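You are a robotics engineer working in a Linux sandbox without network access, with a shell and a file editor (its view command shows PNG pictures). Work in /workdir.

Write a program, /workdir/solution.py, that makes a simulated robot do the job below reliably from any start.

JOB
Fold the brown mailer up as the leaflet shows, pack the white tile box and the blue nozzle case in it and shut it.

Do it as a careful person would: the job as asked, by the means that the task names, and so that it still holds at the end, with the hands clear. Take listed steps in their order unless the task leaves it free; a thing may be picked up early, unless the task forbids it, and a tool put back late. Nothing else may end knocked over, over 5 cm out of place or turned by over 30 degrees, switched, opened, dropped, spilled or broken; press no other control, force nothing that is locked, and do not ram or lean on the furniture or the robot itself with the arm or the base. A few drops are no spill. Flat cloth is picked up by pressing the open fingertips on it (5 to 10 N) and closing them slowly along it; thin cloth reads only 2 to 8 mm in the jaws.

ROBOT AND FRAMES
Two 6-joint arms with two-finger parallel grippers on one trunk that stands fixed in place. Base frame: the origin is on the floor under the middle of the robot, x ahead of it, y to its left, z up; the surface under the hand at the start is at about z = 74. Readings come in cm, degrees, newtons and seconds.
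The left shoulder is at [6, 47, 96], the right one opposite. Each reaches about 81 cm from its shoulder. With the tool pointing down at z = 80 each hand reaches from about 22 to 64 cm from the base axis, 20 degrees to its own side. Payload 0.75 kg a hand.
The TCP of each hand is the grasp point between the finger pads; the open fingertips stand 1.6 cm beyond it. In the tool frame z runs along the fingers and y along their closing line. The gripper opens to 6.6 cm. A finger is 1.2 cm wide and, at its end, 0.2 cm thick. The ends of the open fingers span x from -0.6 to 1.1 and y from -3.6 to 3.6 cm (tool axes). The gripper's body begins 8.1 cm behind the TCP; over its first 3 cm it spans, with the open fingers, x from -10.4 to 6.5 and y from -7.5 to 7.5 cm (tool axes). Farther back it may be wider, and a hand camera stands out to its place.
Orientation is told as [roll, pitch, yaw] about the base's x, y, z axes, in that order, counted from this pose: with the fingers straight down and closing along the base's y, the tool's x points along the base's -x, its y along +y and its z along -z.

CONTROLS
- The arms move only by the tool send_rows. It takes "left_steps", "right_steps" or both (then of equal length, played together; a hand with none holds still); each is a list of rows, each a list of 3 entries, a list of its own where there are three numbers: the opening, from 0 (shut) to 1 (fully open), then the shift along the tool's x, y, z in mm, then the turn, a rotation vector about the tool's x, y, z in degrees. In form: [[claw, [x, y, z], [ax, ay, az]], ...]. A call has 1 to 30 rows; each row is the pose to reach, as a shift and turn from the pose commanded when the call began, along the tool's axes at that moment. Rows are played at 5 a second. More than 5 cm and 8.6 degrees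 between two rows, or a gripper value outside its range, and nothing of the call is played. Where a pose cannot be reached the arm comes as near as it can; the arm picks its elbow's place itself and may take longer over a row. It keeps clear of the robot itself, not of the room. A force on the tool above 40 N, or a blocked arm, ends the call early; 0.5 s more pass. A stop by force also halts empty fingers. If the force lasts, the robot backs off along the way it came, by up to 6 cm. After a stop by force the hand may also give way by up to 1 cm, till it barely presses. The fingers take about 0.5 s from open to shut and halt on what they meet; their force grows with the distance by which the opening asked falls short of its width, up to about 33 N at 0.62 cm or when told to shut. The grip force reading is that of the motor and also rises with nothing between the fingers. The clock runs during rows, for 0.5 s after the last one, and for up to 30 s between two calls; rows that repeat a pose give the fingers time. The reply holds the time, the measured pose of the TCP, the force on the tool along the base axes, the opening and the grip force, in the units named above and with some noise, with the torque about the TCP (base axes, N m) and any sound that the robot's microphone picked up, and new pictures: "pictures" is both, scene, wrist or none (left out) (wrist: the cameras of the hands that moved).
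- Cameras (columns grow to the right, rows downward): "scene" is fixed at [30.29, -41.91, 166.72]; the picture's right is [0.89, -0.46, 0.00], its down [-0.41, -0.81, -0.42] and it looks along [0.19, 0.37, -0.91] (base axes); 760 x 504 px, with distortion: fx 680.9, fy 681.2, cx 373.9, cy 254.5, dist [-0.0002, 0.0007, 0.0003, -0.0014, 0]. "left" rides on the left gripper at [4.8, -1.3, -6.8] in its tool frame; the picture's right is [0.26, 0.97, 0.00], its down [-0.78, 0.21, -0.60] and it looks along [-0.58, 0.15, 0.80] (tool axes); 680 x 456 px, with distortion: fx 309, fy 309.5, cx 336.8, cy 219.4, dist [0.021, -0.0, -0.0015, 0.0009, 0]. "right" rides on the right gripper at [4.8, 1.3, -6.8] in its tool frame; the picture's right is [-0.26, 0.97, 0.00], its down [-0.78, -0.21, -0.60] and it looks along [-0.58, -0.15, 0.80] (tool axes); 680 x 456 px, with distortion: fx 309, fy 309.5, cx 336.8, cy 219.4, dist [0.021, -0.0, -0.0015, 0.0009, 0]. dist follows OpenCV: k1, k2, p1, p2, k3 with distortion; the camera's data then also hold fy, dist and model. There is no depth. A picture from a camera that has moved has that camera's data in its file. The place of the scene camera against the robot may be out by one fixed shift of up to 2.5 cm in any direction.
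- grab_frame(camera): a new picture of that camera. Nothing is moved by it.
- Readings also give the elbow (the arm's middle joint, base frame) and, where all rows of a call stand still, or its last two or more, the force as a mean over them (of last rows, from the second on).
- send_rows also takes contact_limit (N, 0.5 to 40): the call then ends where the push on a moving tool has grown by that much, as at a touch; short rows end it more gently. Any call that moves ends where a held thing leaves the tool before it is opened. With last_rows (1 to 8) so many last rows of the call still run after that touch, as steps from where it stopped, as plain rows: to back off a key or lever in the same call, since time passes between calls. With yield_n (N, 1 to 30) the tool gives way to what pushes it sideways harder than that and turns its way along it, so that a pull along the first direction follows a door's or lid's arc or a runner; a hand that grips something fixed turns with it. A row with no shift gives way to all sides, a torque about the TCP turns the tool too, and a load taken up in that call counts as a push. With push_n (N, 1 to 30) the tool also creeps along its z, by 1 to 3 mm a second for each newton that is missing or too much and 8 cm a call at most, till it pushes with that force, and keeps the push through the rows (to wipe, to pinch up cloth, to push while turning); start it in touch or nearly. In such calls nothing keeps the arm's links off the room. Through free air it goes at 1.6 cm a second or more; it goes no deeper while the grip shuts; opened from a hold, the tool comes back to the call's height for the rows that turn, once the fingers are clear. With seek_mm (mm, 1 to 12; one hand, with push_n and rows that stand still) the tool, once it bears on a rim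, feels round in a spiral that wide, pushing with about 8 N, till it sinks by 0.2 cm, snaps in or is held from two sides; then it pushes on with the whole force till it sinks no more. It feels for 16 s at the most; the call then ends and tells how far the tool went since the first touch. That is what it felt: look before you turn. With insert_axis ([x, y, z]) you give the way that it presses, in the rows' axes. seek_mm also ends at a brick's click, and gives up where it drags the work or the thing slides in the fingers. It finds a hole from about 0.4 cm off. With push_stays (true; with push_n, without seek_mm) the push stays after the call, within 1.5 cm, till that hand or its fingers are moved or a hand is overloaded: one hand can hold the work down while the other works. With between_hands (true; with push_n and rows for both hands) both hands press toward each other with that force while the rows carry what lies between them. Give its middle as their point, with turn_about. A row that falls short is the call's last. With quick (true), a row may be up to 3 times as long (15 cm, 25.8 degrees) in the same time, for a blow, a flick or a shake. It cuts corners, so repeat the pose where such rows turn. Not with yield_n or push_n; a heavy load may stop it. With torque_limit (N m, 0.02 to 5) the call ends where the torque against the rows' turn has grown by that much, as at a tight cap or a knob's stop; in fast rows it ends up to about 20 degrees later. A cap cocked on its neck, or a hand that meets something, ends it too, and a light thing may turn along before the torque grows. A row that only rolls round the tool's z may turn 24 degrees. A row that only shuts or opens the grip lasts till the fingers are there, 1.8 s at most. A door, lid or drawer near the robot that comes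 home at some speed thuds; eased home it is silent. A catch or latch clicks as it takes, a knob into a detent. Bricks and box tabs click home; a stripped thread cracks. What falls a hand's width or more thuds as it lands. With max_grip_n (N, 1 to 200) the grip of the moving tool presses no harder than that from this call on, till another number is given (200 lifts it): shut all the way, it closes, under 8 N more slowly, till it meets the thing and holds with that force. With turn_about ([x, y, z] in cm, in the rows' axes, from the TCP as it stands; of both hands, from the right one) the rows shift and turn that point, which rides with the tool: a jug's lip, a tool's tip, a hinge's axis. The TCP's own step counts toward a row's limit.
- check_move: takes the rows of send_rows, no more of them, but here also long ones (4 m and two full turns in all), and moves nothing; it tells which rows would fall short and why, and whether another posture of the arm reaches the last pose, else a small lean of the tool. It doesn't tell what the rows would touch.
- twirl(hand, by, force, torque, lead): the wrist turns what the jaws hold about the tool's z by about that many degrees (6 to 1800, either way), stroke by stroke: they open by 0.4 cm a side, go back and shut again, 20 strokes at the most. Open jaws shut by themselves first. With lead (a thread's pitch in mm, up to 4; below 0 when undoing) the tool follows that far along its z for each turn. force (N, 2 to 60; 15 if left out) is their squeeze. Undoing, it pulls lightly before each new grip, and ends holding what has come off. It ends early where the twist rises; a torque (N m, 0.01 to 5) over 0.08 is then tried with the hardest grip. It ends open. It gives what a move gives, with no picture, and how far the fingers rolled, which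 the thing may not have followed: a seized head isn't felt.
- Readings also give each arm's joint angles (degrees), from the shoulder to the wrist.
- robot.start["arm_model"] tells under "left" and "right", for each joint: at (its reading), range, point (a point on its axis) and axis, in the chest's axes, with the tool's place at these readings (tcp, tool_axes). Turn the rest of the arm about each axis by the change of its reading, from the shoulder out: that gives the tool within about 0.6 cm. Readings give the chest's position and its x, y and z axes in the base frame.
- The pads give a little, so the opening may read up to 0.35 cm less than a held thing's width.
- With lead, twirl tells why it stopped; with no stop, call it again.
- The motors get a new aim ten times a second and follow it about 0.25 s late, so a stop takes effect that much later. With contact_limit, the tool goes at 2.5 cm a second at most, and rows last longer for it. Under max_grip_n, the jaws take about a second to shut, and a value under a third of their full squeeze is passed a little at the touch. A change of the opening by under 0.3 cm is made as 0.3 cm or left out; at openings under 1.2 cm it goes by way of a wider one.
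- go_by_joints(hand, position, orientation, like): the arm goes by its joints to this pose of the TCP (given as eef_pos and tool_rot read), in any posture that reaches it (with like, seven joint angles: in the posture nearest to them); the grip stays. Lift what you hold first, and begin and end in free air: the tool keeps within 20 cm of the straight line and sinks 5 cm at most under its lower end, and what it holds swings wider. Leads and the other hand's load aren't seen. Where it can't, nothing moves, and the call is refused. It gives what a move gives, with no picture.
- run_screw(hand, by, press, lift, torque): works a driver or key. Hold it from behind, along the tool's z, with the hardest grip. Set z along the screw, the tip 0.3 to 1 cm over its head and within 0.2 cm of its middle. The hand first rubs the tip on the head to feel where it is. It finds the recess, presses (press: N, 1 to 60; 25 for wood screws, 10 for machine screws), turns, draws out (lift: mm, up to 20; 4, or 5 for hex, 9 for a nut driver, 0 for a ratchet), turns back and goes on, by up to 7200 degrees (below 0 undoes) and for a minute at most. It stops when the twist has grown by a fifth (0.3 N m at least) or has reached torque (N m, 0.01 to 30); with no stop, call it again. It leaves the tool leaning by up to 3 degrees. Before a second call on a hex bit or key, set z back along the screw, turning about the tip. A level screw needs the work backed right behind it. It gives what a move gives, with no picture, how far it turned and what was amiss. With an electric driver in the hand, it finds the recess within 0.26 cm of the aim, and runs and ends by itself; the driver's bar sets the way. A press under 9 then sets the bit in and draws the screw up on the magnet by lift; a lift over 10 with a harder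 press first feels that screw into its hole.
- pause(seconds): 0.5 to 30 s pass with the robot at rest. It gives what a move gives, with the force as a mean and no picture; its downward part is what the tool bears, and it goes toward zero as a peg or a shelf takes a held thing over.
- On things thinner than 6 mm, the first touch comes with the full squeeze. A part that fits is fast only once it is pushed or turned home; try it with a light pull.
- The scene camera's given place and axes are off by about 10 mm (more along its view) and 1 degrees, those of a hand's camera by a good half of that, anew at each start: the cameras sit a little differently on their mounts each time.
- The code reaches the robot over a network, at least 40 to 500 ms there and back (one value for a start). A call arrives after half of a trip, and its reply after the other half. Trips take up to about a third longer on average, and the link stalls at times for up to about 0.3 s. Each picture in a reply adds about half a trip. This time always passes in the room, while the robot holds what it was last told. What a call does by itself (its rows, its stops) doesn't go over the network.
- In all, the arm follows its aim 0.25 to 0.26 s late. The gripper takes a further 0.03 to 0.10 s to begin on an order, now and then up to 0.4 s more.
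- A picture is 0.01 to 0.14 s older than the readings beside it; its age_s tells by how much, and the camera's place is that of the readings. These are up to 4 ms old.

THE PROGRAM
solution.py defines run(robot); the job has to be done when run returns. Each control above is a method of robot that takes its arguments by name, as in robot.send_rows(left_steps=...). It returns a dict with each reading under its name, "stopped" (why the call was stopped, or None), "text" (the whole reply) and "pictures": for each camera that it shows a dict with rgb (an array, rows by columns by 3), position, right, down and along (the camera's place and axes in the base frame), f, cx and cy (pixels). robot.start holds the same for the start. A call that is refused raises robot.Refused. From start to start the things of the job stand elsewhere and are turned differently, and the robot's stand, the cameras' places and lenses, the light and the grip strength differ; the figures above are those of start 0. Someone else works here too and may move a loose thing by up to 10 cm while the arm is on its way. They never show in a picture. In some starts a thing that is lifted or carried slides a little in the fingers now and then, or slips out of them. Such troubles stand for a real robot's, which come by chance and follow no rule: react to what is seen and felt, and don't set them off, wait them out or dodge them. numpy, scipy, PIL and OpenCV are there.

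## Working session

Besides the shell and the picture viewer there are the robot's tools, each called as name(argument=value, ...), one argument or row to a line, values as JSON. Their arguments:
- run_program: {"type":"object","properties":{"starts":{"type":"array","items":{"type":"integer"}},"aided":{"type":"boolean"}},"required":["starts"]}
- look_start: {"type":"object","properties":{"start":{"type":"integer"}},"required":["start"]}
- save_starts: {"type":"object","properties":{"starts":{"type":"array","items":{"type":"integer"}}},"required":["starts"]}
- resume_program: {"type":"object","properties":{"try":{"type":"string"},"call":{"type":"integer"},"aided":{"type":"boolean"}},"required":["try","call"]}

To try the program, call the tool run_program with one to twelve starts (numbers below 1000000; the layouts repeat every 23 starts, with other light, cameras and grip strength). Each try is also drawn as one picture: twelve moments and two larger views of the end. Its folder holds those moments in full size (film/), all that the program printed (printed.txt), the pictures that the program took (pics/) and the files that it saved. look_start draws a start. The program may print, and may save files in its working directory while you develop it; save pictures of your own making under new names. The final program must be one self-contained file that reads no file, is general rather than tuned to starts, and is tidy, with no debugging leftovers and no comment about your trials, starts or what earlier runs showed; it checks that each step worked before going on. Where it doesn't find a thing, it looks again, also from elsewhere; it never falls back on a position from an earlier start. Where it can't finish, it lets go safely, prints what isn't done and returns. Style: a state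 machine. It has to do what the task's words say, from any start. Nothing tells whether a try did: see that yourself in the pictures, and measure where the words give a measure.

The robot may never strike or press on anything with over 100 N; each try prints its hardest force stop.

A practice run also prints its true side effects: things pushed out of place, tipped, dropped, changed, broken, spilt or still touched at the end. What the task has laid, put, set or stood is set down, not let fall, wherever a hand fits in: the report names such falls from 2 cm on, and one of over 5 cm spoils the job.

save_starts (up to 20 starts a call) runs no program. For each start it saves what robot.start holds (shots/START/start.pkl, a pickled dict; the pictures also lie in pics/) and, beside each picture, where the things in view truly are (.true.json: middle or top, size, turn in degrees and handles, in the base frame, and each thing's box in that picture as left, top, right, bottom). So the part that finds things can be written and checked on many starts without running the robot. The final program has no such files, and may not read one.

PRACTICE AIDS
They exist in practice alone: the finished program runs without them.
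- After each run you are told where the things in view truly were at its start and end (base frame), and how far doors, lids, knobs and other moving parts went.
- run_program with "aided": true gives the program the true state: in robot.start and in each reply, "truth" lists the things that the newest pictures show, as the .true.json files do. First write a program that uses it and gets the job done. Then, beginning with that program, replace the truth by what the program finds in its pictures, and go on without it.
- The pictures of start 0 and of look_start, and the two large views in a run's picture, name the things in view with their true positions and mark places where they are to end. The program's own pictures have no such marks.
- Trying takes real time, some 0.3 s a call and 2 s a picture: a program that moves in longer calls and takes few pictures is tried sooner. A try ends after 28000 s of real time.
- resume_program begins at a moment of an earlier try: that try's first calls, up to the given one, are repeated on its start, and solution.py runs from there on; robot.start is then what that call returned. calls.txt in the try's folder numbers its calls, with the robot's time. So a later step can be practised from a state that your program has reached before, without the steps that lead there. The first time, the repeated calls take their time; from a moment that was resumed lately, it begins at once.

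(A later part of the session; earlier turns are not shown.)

```bash
cd /workdir; grep -n '^==\|^TROUBLE' runs/070_start113/out.txt | cut -c1-200; awk '/^== FRONT/,/^== LEFT_EARS/' runs/070_start113/out.txt | cut -c1-230 | head -150
```

```text
1:== SURVEY #0 0s 02:15 
23:== CLEAR #29 44s 02:16 
70:== CENTRE #73 103s 02:18 
79:== CLEAR #81 121s 02:19 
80:== CENTRE #81 121s 02:19 
94:== CALIBRATE #94 136s 02:20 
107:== FRONT #119 162s 02:21 
143:== BACK #157 225s 02:23 F=87
156:TROUBLE the fingers missed the card at ['<lambda>:57', 'raise_back:351', 'pinch:147', 'require:25']
164:== BACK #177 258s 02:25 F=66?
185:TROUBLE the fingers missed the card at ['<lambda>:57', 'raise_back:351', 'pinch:147', 'require:25']
193:== BACK #205 305s 02:27 F=71?
214:TROUBLE the fingers missed the card at ['<lambda>:57', 'raise_back:351', 'pinch:147', 'require:25']
222:== BACK #233 353s 02:29 F=71?
261:== RIGHT_EARS #273 417s 02:32 F=70? lBE=-34 rBE=-33 B=77? lW=15 L=-48
280:== LEFT_EARS #292 452s 02:33 rFE=91 F=86 lBE=-28 rBE=62 B=75 lW=15 L=-50
313:TROUBLE an ear still stands out at ['<lambda>:59', 'fold_ears:410']
321:== LEFT_EARS #335 528s 02:37 rFE=91 F=76? lBE=-27 rBE=62 B=75? lW=15 L=-50
345:TROUBLE an ear still stands out at ['<lambda>:59', 'fold_ears:410']
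353:== LEFT_EARS #369 587s 02:40 rFE=85 F=76? lBE=-27 rBE=62 B=74? lW=15 L=-50
377:TROUBLE an ear still stands out at ['<lambda>:59', 'fold_ears:410']
385:== LEFT_EARS #403 646s 02:43 rFE=85 F=76? lBE=-28 rBE=62 B=74? lW=15 L=-50
412:TROUBLE an ear still stands out at ['<lambda>:59', 'fold_ears:410']
420:== LEFT_EARS #440 708s 02:45 rFE=85 F=76? lBE=-26 rBE=62 B=73? lW=15 L=-50
444:TROUBLE an ear still stands out at ['<lambda>:59', 'fold_ears:410']
454:== END #475 772.3s LEFT_EARS tries {'CLEAR': 2, 'CENTRE': 2, 'BACK': 4, 'LEFT_EARS': 5} rFE=83 F=76? lBE=-26 rBE=62 B=74? lW=15 L=-50? cpu 56 rss 301 02:48
== FRONT #119 162s 02:21 
 #120 172s raise_front:254 |l[ 1.7 -4.3  5. ] d[ 0.1 -0.1 -0. ] F[-8  8  4] w0.04 |r[-7.5 -8.2  5.1] d[-0.  -0.2  0.1] F[ 7  8 -6] w6.56 |err[0.6 0. ] 0 
LOOK #121 p50 raise_front:255  err[0.6 0. ] 0 mis[0]  (0.1s)
 #122 173s press_base:152<raise_front:259 |l[ 1.7 -4.2  3.2] d[ 0.1 -0.  -0. ] F[-5  7  5] w0.04 |err[0.6 0. ] 0 
 #123 175s press_base:153<raise_front:259 |l[ 1.8 -4.4  0.8] d[ 0.2 -0.2  0.5] F[ 1 -1 30] w0.0 |err[0.4 0.3] 0 
 #124 176s pry:294<raise_front:261 |r[-8.1 -5.3  1.5] d[-0.1 -0.1  0.1] F[-4 -6  5] w6.56 |err[0.4 0.3] 0 
 #125 177s pry:295<raise_front:261 |r[-8.  -5.3  1.3] d[ 0.  -0.1 -0.2] F[-4 -6  5] w6.56 |err[0.4 0.3] 0 
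 #126 178s pry:295<raise_front:261 |r[-7.9 -5.1  1.5] d[0.1 0.2 0.1] F[ 0 -2 -7] w6.56 |err[0.4 0.3] 0 
 #127 179s pry:295<raise_front:261 |r[-8.  -5.3  1.3] d[-0.  -0.1 -0.1] F[ 5  9 -7] w6.56 |err[0.4 0.3] 0 
 #128 180s pry:296<raise_front:261 |r[-8.2 -5.5  0.3] d[-0.3 -0.2 -0.3] F[-3 -5  4] w6.56 |err[0.4 0.3] 0 
 #129 182s pry:297<raise_front:261 |l[ 1.6 -4.3  0.8] d[ 0.  -0.1  0.5] F[ 5  3 26] w0.08 |r[-7.9 -5.1  0.3] d[-0.5  0.1 -0.2] F[-19  -9  10] w6.6 |err[0.5 0.2] 0 
 #130 186s pry:301<raise_front:261 |l[ 1.4 -4.3  0.8] d[-0.2 -0.1  0.5] F[ 7 -1 28] w0.0 |r[-3.3 -6.4  3.9] d[ 3.2 -1.2  0.3] F[ 0  1 -8] w6.56 |err[0.7 0.2] 0 
 #131 188s pry:304<raise_front:261 |l[ 1.5 -4.3  0.8] d[-0.1 -0.1  0.5] F[-7  6 33] w0.0 |r[-7.7 -5.3  3.5] d[ 0.  -0.1 -0.1] F[ 6  9 -7] w6.56 |err[0.6 0.2] 0 
LOOK #133 p51 raise_front:263 r err[0.5 0.1] 0 mis[0, 0] F=1/1 (0.3s)
 #134 189s pry:294<raise_front:261 |r[-8.1 -5.4  1.3] d[-0.1 -0.2 -0.1] F[-4 -4  5] w6.56 |err[0.5 0.1] 0 
 #135 190s pry:295<raise_front:261 |r[-8.  -5.1  1.3] d[ 0.1  0.1 -0.1] F[-1  0  4] w6.56 |err[0.5 0.1] 0 
 #136 191s pry:295<raise_front:261 |r[-8.  -5.2  1.5] d[-0.  -0.   0.1] F[ 2  3 -7] w6.56 |err[0.5 0.1] 0 
 #137 192s pry:296<raise_front:261 |r[-7.8 -5.1  0.7] d[0.1 0.1 0.3] F[-5 -9 11] w6.6 |err[0.5 0.1] 0 
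 #138 194s pry:297<raise_front:261 |l[ 1.5 -4.1  0.8] d[-0.1 -0.1  0.5] F[ 4  4 25] w0.0 |r[-7.4 -4.8  0.8] d[0.  0.4 0.4] F[-20 -12  15] w6.6 |err[0.5 0.1] 0 
 #139 198s pry:301<raise_front:261 |l[ 1.5 -4.1  0.8] d[-0.1 -0.1  0.5] F[12 -5 28] w0.0 |r[-6.6 -4.8  3.7] d[-0.1  0.4  0. ] F[-12  -1  -8] w6.6 |err[0.5 0.1] 0 F=29
 #140 200s pry:304<raise_front:261 |l[ 1.5 -4.2  0.8] d[-0.1 -0.1  0.5] F[-7  7 34] w0.0 |r[-7.8 -5.2  3.5] d[-0.1  0.  -0.1] F[ 6  9 -6] w6.56 |err[0.5 0.1] 0 F=9
LOOK #142 p53 raise_front:263 r err[0.6 0.1] 0 mis[0, 0] F=9/9 (0.3s)
 #143 202s raise_front:268 |l[ 1.2 -3.8  2.7] d[-0.4  0.3 -0.6] F[  9 -10  -8] w0.0 |err[0.4 0.2] 0 F=9
 #144 203s press_base:152<raise_front:269 |l[0.7 0.7 3.1] d[-0.1  0.2 -0.2] F[  9 -10  -7] w0.0 |err[0.4 0.2] 0 F=9
 #145 205s press_base:153<raise_front:269 |l[0.7 0.8 0.6] d[-0.1  0.3  0.3] F[-7  7 28] w0.0 |err[0.4 0.3] 0 F=9
LOOK #147 p55 raise_front:270 r err[0.6 0.1] 0 mis[0, 0] F=8/9 (0.2s)
 #148 206s pry:294<raise_front:271 |r[-7.7 -4.6  1.4] d[ 0.1  0.2 -0. ] F[-5 -7  4] w6.56 |err[0.6 0.1] 0 F=9
 #149 207s pry:295<raise_front:271 |r[-7.8 -4.8  1.3] d[ 0.   0.1 -0.1] F[ 5  8 -8] w6.56 |err[0.6 0.1] 0 F=9
 #150 208s pry:295<raise_front:271 |r[-7.8 -4.9  1.4] d[-0.  -0.1  0. ] F[ 6  8 -6] w6.56 |err[0.6 0.1] 0 F=9
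 #151 209s pry:296<raise_front:271 |r[-7.8 -4.8  0.7] d[-0.2 -0.   0.3] F[-4 -7 14] w6.6 |err[0.6 0.1] 0 F=9
 #152 211s pry:297<raise_front:271 |l[0.5 1.  0.6] d[-0.2  0.3  0.3] F[ 3  9 24] w0.0 |r[-7.2 -4.5  0.8] d[-0.   0.3  0.4] F[-15  -7  11] w6.6 |err[0.6 0.1] 0 F=9
 #153 218s pry:301<raise_front:271 |l[0.5 1.  0.6] d[-0.2  0.3  0.3] F[-1  6 29] w0.0 |r[-2.9 -5.2  5.1] d[ 0.5 -0.4 -0. ] F[-10  -8   1] w3.52 |err[0.3 0.2] -3 F=85
 #154 220s raise_front:273 |l[0.5 0.9 0.6] d[-0.2  0.3  0.3] F[ 0  3 29] w0.0 |r[-5.2 -4.6  3.9] d[-0.4  0.2  0.1] F[-8 -7  3] w1.36 |err[0.3 0.2] -3 F=73
 #155 222s pinch:146<pinch_wall:167 |r[-4.5 -4.6  4.1] d[0.2 0.2 0.2] F[-4 -3  0] w0.24 |err[0.3 0.2] -2 F=85
 #156 223s pinch_wall:168<raise_front:274 |r[-4.5 -4.7  4. ] d[0.2 0.1 0.2] F[-4 -1 12] w0.24 |err[0.3 0.2] -2 F=86
 #157 225s raise_front:275 |l[0.6 5.9 7. ] d[ 0.   0.2 -0.2] F[ 8 -9 -6] w0.0 |err[0.3 0.3] -2 F=87
== BACK #157 225s 02:23 F=87
 #158 228s raise_back:333 |l[15.4 12.9  1.8] d[-0.1  0.  -0.1] F[-9  5  6] w3.28 |err[0.3 0.3] -2 F=87
 #159 230s slip_under:382<raise_back:334 |r[-4.5 -5.4  4.8] d[0.1 0.1 0.4] F[ 8  9 -3] w0.24 |err[0.4 0.8] -1 tilt6 F=88
 #160 232s slip_under:383<raise_back:334 |l[15.9  9.6  1.8] d[ 0.5  0.4 -0.1] F[-11   7   5] w3.28 |err[-0.1  1.4] 2 tilt6 F=88
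 #161 234s slip_under:384<raise_back:334 |r[-4.7 -5.1  4. ] d[ 0.  -0.3  0.2] F[ 6  8 10] w0.24 |err[0.2 0.9] 1 F=85
 #162 236s raise_back:335 |r[-1.7 -5.1  3. ] d[ 0.6 -0.3  0.1] F[-5 -3 17] w0.24 |err[0.2 0.8] 0 F=132
 #163 239s raise_back:336 |r[-5.7 -4.8  3.8] d[ 0.  -0.   0.1] F[ 6  9 -6] w2.32 |err[0.4 0.8] 1 F=67
 #164 241s raise_back:337 |r[-2.8  1.5  8. ] d[-0.1  0.   0. ] F[ -6 -11   2] w0.0 |err[0.4 0.8] 1 F=67
LOOK #165 p57 raise_back:343  err[0.6 0. ] 0 mis[0] F=66/67 B=-0/-0 L=0/-0 lW=4/0 (0.1s)
 #166 242s press_base:152<raise_back:347 |r[-2.7  1.4  3.1] d[ 0.  -0.1 -0.1] F[1 2 4] w0.0 |err[0.6 0. ] 0 F=67
 #167 244s press_base:153<raise_back:347 |r[-2.7  1.4  0.4] d[ 0.  -0.1  0.1] F[-1 -1 16] w0.0 |err[ 0.6 -0.1] 0 F=67
 #168 245s raise_back:350 |l[14.7  8.9  1.7] d[0.9 0.9 0.3] F[0 4 9] w2.6 |err[0.4 0.1] 3 F=67
 #169 246s pinch:146<raise_back:351 |l[13.7  7.9  1.2] d[-0.1 -0.1 -0.1] F[-9  4  4] w0.0 |err[0.4 0.2] 4 F=66
TROUBLE the fingers missed the card at ['<lambda>:57', 'raise_back:351', 'pinch:147', 'require:25']
Could not fold the back wall up: the fingers missed the card.
 #170 248s withdraw:210<let_go:94 |l[13.8  7.8  1.3] d[ 0.1 -0.1  0.1] F[-10   4   6] w1.0 |err[0.4 0.2] 4 F=66
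 #171 250s withdraw:211<let_go:94 |l[13.4 12.7 11.6] d[-0.1  0.2 -0.4] F[ 1 -1 -8] w1.0 |err[0.4 0.2] 4 F=66
 #172 251s withdraw:210<let_go:94 |r[-2.1  1.2  0.5] d[0.3 0.  0.1] F[4 4 6] w1.0 |err[0.5 0.2] 4 F=66
 #173 254s withdraw:211<let_go:94 |r[-3.3 -1.1 12. ] d[ 0.1 -0.1 -0. ] F[ 1  2 -7] w1.0 |err[0.6 0.4] 4 F=66
 #174 258s inspect:135<let_go:100 |l[ 2.8 14.2 19.1] d[-0.  0.  0.] F[ 2 -1 -6] w6.6 |r[  3.1 -14.   19. ] d[ 0.2 -0.  -0.2] F[-12  -4  -1] w6.6 |err[0.6 0.4] 4 F=66?
LOOK #177 p58 inspect:136<let_go:100 lr err[0.6 0.1] 1 mis[0, 0, 1] F=66 B=0 L=-0 lW=0/-0 (1.3s)
== BACK #177 258s 02:25 F=66?
 #178 265s take_wall:178<raise_back:332 |r[-8.3 -5.   8.8] d[ 0.1 -0.2 -0. ] F[ 5 10 -5] w3.32 |err[0.6 0.1] 1 F=66
LOOK #179 p61 take_wall:179<raise_back:332  err[0.6 0.1] 0 mis[0] F=66/66 B=0/-0 L=-0 lW=0 (0.1s)
 #180 267s take_wall:182<raise_back:332 |r[-5.8 -4.7  3.6] d[0.3 0.1 0.1] F[-5 -8  2] w1.32 |err[ 0.3 -0. ] -1 F=67
 #181 269s pinch:146<pinch_wall:167 |r[-5.3 -4.6  3.9] d[0.8 0.2 0.3] F[-2 -5  2] w0.2 |err[ 0.6 -0. ] 0 F=81
 #182 270s pinch_wall:168<take_wall:183 |r[-4.8 -4.7  3.9] d[-0.2  0.1  0.1] F[-4 -1 14] w0.2 |err[ 0.7 -0. ] 0 F=89
 #183 271s take_wall:187<raise_back:332 |r[-4.8 -4.6  3.9] d[-0.1  0.2  0.1] F[-4 -5  6] w0.2 |err[ 0.7 -0. ] 0 F=90
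 #184 273s take_wall:189<raise_back:332 |r[-4.5 -4.2  3.9] d[ 0.4 -0.2  0. ] F[-3 -5 17] w0.2 |err[ 0.5 -0.6] -2 F=90
LOOK #185 p62 take_wall:192<raise_back:332  err[ 0.5 -0. ] 0 mis[0] F=90/90 B=0/0 L=-1 lW=0 (0.1s)
 #186 275s raise_back:333 |l[15.5 12.9  1.8] d[ 0.1  0.  -0.1] F[-13   7  10] w3.28 |err[ 0.5 -0. ] 0 F=90
 #187 277s slip_under:382<raise_back:334 |r[-5.  -5.   4.6] d[0.  0.2 0.2] F[ 6  7 -3] w0.2 |err[ 1.  -0.2] -2 tilt7 F=89
 #188 279s slip_under:383<raise_back:334 |l[16.7 10.7  1.9] d[ 1.3  1.5 -0.1] F[-10   8   6] w3.28 |err[0.6 0.4] 1 tilt6 F=90 lW=3
 #189 280s slip_under:384<raise_back:334 |r[-5.3 -4.6  3.8] d[-0.1 -0.2  0. ] F[ 4  8 11] w0.24 |err[0.8 0.2] 3 tilt4 F=92 B=2 lW=9
 #190 283s raise_back:335 |r[-2.6 -4.8  2.7] d[ 0.1 -0.5 -0.2] F[-7 -4 19] w0.28 |err[0.8 0.2] 3 tilt1 F=135 B=6 lW=12 L=2
 #191 286s raise_back:336 |r[-6.2 -4.6  3.5] d[-0.1 -0.1 -0.2] F[ 6  9 -5] w2.32 |err[0.9 0.4] 4 F=72
 #192 288s raise_back:337 |r[-2.6  1.3  7.9] d[ 0.1 -0.2 -0.1] F[-6 -9  2] w0.0 |err[0.9 0.4] 4 F=72
LOOK #193 p63 raise_back:343  err[0.6 0. ] 0 mis[0] F=70/72 B=1/0 L=-1/0 lW=3/1 (0.1s)
 #194 289s press_base:152<raise_back:347 |r[-2.7  1.2  3.1] d[ 0.  -0.3 -0.2] F[2 0 4] w0.0 |err[0.6 0. ] 0 F=72
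 #195 291s press_base:153<raise_back:347 |r[-2.7  1.2  0.4] d[-0.  -0.3  0.1] F[-4 -8 19] w0.0 |err[ 0.5 -0.1] 0 F=71
 #196 292s raise_back:350 |l[14.7  9.1  1.7] d[1.  1.1 0.3] F[-3  3 10] w2.64 |err[0.4 0. ] 2 F=71
 #197 293s pinch:146<raise_back:351 |l[13.6  7.8  1.1] d[-0.1 -0.2 -0.1] F[-13   4   6] w0.0 |err[0.4 0. ] 2 F=71
TROUBLE the fingers missed the card at ['<lambda>:57', 'raise_back:351', 'pinch:147', 'require:25']
Could not fold the back wall up: the fingers missed the card.
 #198 295s withdraw:210<let_go:94 |l[13.7  7.7  1.4] d[ 0.1 -0.1  0.2] F[-11   4   8] w0.96 |err[0.4 0. ] 2 F=71
 #199 297s withdraw:211<let_go:94 |l[13.3 12.6 11.5] d[-0.2  0.  -0.5] F[ 1 -2 -8] w1.0 |err[0.4 0. ] 2 F=71
 #200 298s withdraw:210<let_go:94 |r[-2.3  1.2  0.6] d[ 0.3 -0.   0.1] F[-3 -7  7] w0.96 |err[0.6 0. ] 2 F=71
 #201 301s withdraw:211<let_go:94 |r[-3.5 -1.1 11.9] d[ 0.1 -0.1 -0.1] F[ 1  2 -7] w1.0 |err[0.7 0.2] 2 F=71
 #202 305s inspect:135<let_go:100 |l[ 3.  14.2 19.1] d[0.1 0.1 0. ] F[ 2 -2 -6] w6.56 |r[  3.  -14.1  19.1] d[ 0.1 -0.1 -0.1] F[ 1  2 -6] w6.56 |err[0.7 0.2] 2 F=71?
LOOK #205 p64 inspect:136<let_go:100 lr err[0.6 0.1] 0 mis[0, 0, 1] F=71 B=-0 L=0 lW=-1/-0 (1.5s)
== BACK #205 305s 02:27 F=71?
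 #206 312s take_wall:178<raise_back:332 |r[-8.  -5.1  9. ] d[-0.2 -0.3 -0.1] F[ 5 11 -4] w3.28 |err[0.6 0.1] 0 F=71
LOOK #207 p67 take_wall:179<raise_back:332  err[0.6 0.1] 0 mis[0] F=70/71 B=0/0 L=-0 lW=-0 (0.1s)
 #208 314s take_wall:182<raise_back:332 |r[-5.7 -4.8  3.5] d[ 0.2  0.  -0.1] F[-1 -4  3] w1.32 |err[0.6 0.1] 0 F=71
 #209 316s pinch:146<pinch_wall:167 |r[-5.4 -4.7  3.6] d[0.5 0.1 0. ] F[-2 -6  3] w0.2 |err[0.8 0.1] 1 F=82
 #210 317s pinch_wall:168<take_wall:183 |r[-4.9 -4.7  3.7] d[-0.3  0.1 -0.2] F[-4 -2 12] w0.2 |err[0.8 0.1] 1 F=90
 #211 318s take_wall:187<raise_back:332 |r[-4.6 -4.8  3.7] d[-0.  -0.  -0.2] F[ 0 -1  3] w0.16 |err[0.6 0.2] 0 F=90
 #212 319s take_wall:189<raise_back:332 |r[-4.1 -4.5  3.7] d[ 0.  -0.1 -0.2] F[-4 -5 13] w0.2 |err[ 0.6 -0.8] -7 F=90
LOOK #213 p68 take_wall:192<raise_back:332  err[ 0.6 -0. ] 0 mis[0] F=90/90 B=0/-0 L=-0 lW=0 (0.1s)
 #214 322s raise_back:333 |l[15.4 12.8  2. ] d[-0.  -0.1  0.1] F[-9  4  6] w3.28 |err[ 0.6 -0. ] 0 F=90
 #215 324s slip_under:382<raise_back:334 |r[-4.6 -5.3  4.7] d[0.  0.  0.3] F[ 7  8 -3] w0.16 |err[0.7 0.1] -1 tilt8 F=90
 #216 326s slip_under:383<raise_back:334 |l[16.4 10.3  1.8] d[ 0.9  1.1 -0.1] F[-10   8   6] w3.24 |err[0.2 0.6] 2 tilt8 F=90
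 #217 328s slip_under:384<raise_back:334 |r[-4.6 -5.2  3.7] d[ 0.1 -0.6 -0.2] F[1 4 8] w0.2 |err[0.3 0.7] 2 tilt7 F=94 B=2 lW=7
 #218 330s raise_back:335 |r[-2.  -5.3  2.6] d[ 0.2 -0.7 -0.4] F[-11 -10  17] w0.24 |err[0.2 0.7] 2 tilt2 F=136 B=6 lW=14
 #219 333s raise_back:336 |r[-5.9 -4.8  3.5] d[-0.2 -0.2 -0.1] F[ 5 10 -6] w2.28 |err[0.4 1. ] 3 F=75
 #220 335s raise_back:337 |r[-2.9  1.4  7.8] d[-0.2 -0.1 -0.2] F[ -6 -10   2] w0.0 |err[0.4 1. ] 3 F=75
LOOK #221 p69 raise_back:343  err[0.6 0.1] -0 mis[0] F=71/75 B=0/0 L=0/0 lW=4/1 (0.1s)
 #222 336s press_base:152<raise_back:347 |r[-2.8  1.3  3. ] d[-0.1 -0.2 -0.2] F[0 1 4] w0.0 |err[0.6 0.1] -0 F=75
 #223 338s press_base:153<raise_back:347 |r[-2.8  1.3  0.4] d[-0.1 -0.2  0.1] F[-5 -7 20] w0.0 |err[ 0.6 -0.1] -0 F=71
 #224 340s raise_back:350 |l[14.9  9.   1.7] d[1.2 1.  0.3] F[-10   7   9] w2.64 |err[0.5 0.1] 2 F=71
 #225 341s pinch:146<raise_back:351 |l[13.6  7.8  1.1] d[-0.2 -0.2 -0.1] F[-13   4   7] w0.0 |err[0.5 0.1] 3 F=71
TROUBLE the fingers missed the card at ['<lambda>:57', 'raise_back:351', 'pinch:147', 'require:25']
Could not fold the back wall up: the fingers missed the card.
 #226 342s withdraw:210<let_go:94 |l[13.7  7.7  1.3] d[ 0.1 -0.2  0.2] F[-9  4  6] w0.96 |err[0.5 0.1] 3 F=71
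 #227 345s withdraw:211<let_go:94 |l[13.5 12.7 11.5] d[ 0.1  0.1 -0.5] F[ 2 -2 -8] w1.0 |err[0.4 0.1] 3 F=71
 #228 346s withdraw:210<let_go:94 |r[-2.3  1.3  0.5] d[0.3 0.  0.1] F[-2 -6  8] w1.0 |err[0.6 0.1] 3 F=71
 #229 348s withdraw:211<let_go:94 |r[-3.5 -1.  11.9] d[ 0.1 -0.  -0.1] F[ 1  1 -7] w1.0 |err[0.9 0.4] 2 F=71
 #230 353s inspect:135<let_go:100 |l[ 3.1 14.1 18.9] d[ 0.2 -0.1 -0.1] F[ 3 -2 -7] w6.6 |r[  3.  -14.1  19.2] d[ 0.1 -0.1 -0. ] F[ 2  2 -6] w6.6 |err[0.9 0.4] 2 F=71?
LOOK #233 p70 inspect:136<let_go:100 lr err[0.6 0. ] -0 mis[0, 0, 1] F=70 B=-0 L=0 lW=-0/-0 (1.4s)
== BACK #233 353s 02:29 F=71?
 #234 359s take_wall:178<raise_back:332 |r[-7.9 -4.9  9. ] d[-0.1 -0.1 -0.1] F[ 4 10 -5] w3.32 |err[0.6 0. ] -0 F=71
LOOK #235 p73 take_wall:179<raise_back:332  err[0.6 0. ] -0 mis[0] F=70/71 B=0/-0 L=-0 lW=0 (0.1s)
 #236 362s take_wall:182<raise_back:332 |r[-5.7 -4.6  3.7] d[0.2 0.2 0.1] F[-2 -4  3] w1.32 |err[0.5 0. ] -0 F=71
 #237 363s pinch:146<pinch_wall:167 |r[-5.4 -4.5  3.9] d[0.5 0.3 0.3] F[-4 -7  3] w0.2 |err[0.7 0. ] 2 F=82
 #238 364s pinch_wall:168<take_wall:183 |r[-4.9 -4.5  3.9] d[-0.2  0.3  0.1] F[-5 -2 15] w0.2 |err[0.7 0. ] 2 F=90
 #239 366s take_wall:187<raise_back:332 |r[-4.8 -4.5  3.9] d[-0.1  0.3  0.1] F[-1  0  4] w0.16 |err[ 0.6 -0.1] 1 F=90
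 #240 367s take_wall:189<raise_back:332 |r[-4.3 -3.9  3.9] d[ 0.  -0.1  0.1] F[-4 -4 16] w0.2 |err[ 0.5 -1.1] -5 F=90
LOOK #241 p74 take_wall:192<raise_back:332  err[0.6 0. ] -0 mis[0] F=90/90 B=0/-0 L=-1 lW=0 (0.1s)
 #242 370s raise_back:333 |l[15.4 12.8  1.8] d[-0.  -0.1 -0.1] F[-10   4   6] w3.28 |err[0.6 0. ] -0 F=90
 #243 372s slip_under:382<raise_back:334 |r[-4.7 -5.1  4.7] d[-0.1  0.1  0.3] F[ 6  9 -3] w0.16 |err[0.7 0. ] -1 tilt7 F=90
 #244 374s slip_under:383<raise_back:334 |l[16.4 10.4  1.9] d[ 1.   1.2 -0. ] F[-10   8   5] w3.28 |err[0.2 0.6] 2 tilt6 F=90 lW=2
 #245 375s slip_under:384<raise_back:334 |r[-4.8 -4.8  3.9] d[-0.  -0.3  0. ] F[ 4  7 11] w0.24 |err[0.4 0.4] 4 tilt5 F=94 B=2 lW=8
 #246 378s raise_back:335 |r[-2.1 -5.   2.7] d[ 0.2 -0.5 -0.2] F[-11  -8  17] w0.32 |err[0.4 0.5] 4 F=136 B=6 lW=18 L=2
 #247 381s raise_back:336 |r[-5.9 -4.7  3.6] d[-0.1 -0.1 -0.1] F[ 5  9 -7] w2.32 |err[0.5 0.8] 5 F=76 lW=4
 #248 383s raise_back:337 |r[-2.8  1.5  7.9] d[-0.1 -0.  -0.1] F[ -6 -10   1] w0.0 |err[0.5 0.8] 5 F=76 lW=4
LOOK #249 p75 raise_back:343  err[ 0.5 -0. ] 1 mis[0] F=68/76! B=1/0 L=-0/0 lW=6/4 (0.1s)
 #250 384s press_base:152<raise_back:347 |r[-2.8  1.3  3.1] d[-0.1 -0.2 -0.1] F[1 2 4] w0.0 |err[ 0.5 -0. ] 1 F=76 lW=4
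 #251 385s press_base:153<raise_back:347 |r[-2.8  1.3  0.4] d[-0.1 -0.2  0.1] F[ -6 -10  19] w0.0 |err[ 0.6 -0. ] 1 F=72 lW=4
 #252 388s raise_back:350 |l[14.9  9.1  1.7] d[1.2 1.1 0.3] F[-11   8   9] w2.56 |err[ 0.5 -0. ] 1 F=72 lW=7
 #253 389s pinch:146<raise_back:351 |l[15.   8.6  2.3] d[1.2 0.6 1. ] F[-12   6  11] w0.36 |err[ 0.5 -0. ] 1 F=72 lW=28
 #254 390s raise_back:356 |r[-2.7  1.3  0.4] d[-0.  -0.2  0.1] F[ 1  1 23] w0.0 |err[ 0.5 -0. ] 1 F=72 lW=28
 #255 392s follow:392<raise_back:367 |l[14.   8.6  4.7] d[-0.2 -0.4  0.2] F[15 -6 -6] w0.2 |r[-2.8  1.4  0.4] d[-0.1 -0.1  0.1] F[-5 -5 22] w0.0 |err[ 0.6 -0.1] 1 F=72 B=7 lW=35 L=9
 #256 393s follow:392<raise_back:367 |l[12.7  9.1  6.8] d[-0.2  0.   0. ] F[16 -5 -8] w0.16 |r[-2.8  1.4  0.4] d[-0.1 -0.1  0.1] F[-5  0 25] w0.0 |err[ 0.6 -0.1] -0 F=72 B=20 lW=33 L=12
 #257 395s follow:392<raise_back:367 |l[11.4  9.3  8.3] d[-0.1  0.2  0.2] F[18 -4 -4] w0.2 |r[-2.8  1.4  0.4] d[-0.1 -0.1  0.1] F[-6 -2 24] w0.0 |err[ 0.6 -0.2] -0 F=72 B=34 lW=30 L=7
 #258 396s follow:392<raise_back:367 |l[10.2  9.6  9.4] d[0.1 0.5 0.3] F[17 -4 -3] w0.2 |r[-2.7  1.4  0.4] d[-0.  -0.1  0.1] F[-7  0 23] w0.0 |err[ 0.5 -0.2] -1 F=71 B=46 lW=29 L=-2
 #259 397s follow:392<raise_back:367 |l[ 8.8  9.9 10.1] d[0.6 0.8 0.5] F[18 -3 -1] w0.2 |r[-2.7  1.4  0.4] d[ 0.  -0.1  0.1] F[-6 -3 23] w0.0 |err[ 0.5 -0.2] -2 F=71 B=57 lW=28 L=-8
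 #260 399s follow:392<raise_back:367 |l[ 7.2 10.  10.8] d[0.9 0.9 1. ] F[17  0  5] w0.28 |r[-2.7  1.4  0.4] d[ 0.  -0.1  0.1] F[-5 -2 25] w0.0 |err[ 0.5 -0.2] -2 F=71 B=70 lW=26 L=-14
 #261 400s follow:392<raise_back:367 |l[ 6.9 10.  10.9] d[0.6 0.8 1.1] F[14  2  5] w0.28 |r[-2.7  1.4  0.4] d[ 0.  -0.1  0.1] F[-10  -5  24] w0.0 |err[ 0.5 -0.2] -2 F=71 B=72 lW=27 L=-15
 #262 401s follow:392<raise_back:367 |l[ 5.4 10.  11.1] d[1.  0.9 1.8] F[16  4 17] w0.32 |r[-2.7  1.4  0.4] d[ 0.  -0.1  0.1] F[-9 -5 24] w0.0 |err[ 0.5 -0.2] -2 F=71 B=83 lW=24 L=-21
 #263 402s follow:392<raise_back:367 |l[ 5.  10.1 11.1] d[0.6 0.9 1.7] F[12  7 19] w0.32 |r[-2.6  1.4  0.4] d[ 0.1 -0.1  0.1] F[-11  -5  24] w0.0 |err[ 0.5 -0.2] -2 F=70 B=88 lW=23 L=-27
 #264 403s follow:392<raise_back:367 |l[ 4.7 10.1 10.9] d[0.3 0.9 1.6] F[ 7 13 22] w0.24 |r[-2.6  1.4  0.4] d[ 0.1 -0.1  0.1] F[-10  -1  28] w0.0 |err[ 0.5 -0.2] -2 F=70 B=96 lW=22 L=-40
 #265 404s follow:392<raise_back:367 |l[1.2 9.5 8.4] d[-1.3  0.4 -0.1] F[ 4 11 20] w0.2 |r[-2.1  1.2  0.4] d[ 0.6 -0.3  0.1] F[-9 -4 23] w0.0 |err[0.1 0.2] -0 F=70 lBE=-18 rBE=-18 B=144 lW=24 L=-88
 #266 406s follow:392<raise_back:367 |l[0.6 9.7 6.7] d[-0.3  0.6 -0.4] F[ 2  8 20] w0.28 |r[-2.1  1.2  0.4] d[ 0.6 -0.3  0.1] F[-5 -6 22] w0.0 |err[0.1 0.2] -0 F=70 lBE=-71 rBE=-68 B=159 lW=21 L=-103 rW=9
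 #267 409s raise_back:370 |l[8.9 9.2 9.3] d[ 0.1  0.1 -0. ] F[-9  3  5] w2.6 |r[-2.   1.1  0.4] d[ 0.7 -0.4  0.1] F[ 0 -5 26] w0.0 |err[0.  0.3] 1 F=70 lBE=-34 rBE=-33 B=78 lW=15 L=-48 rW=9?
```

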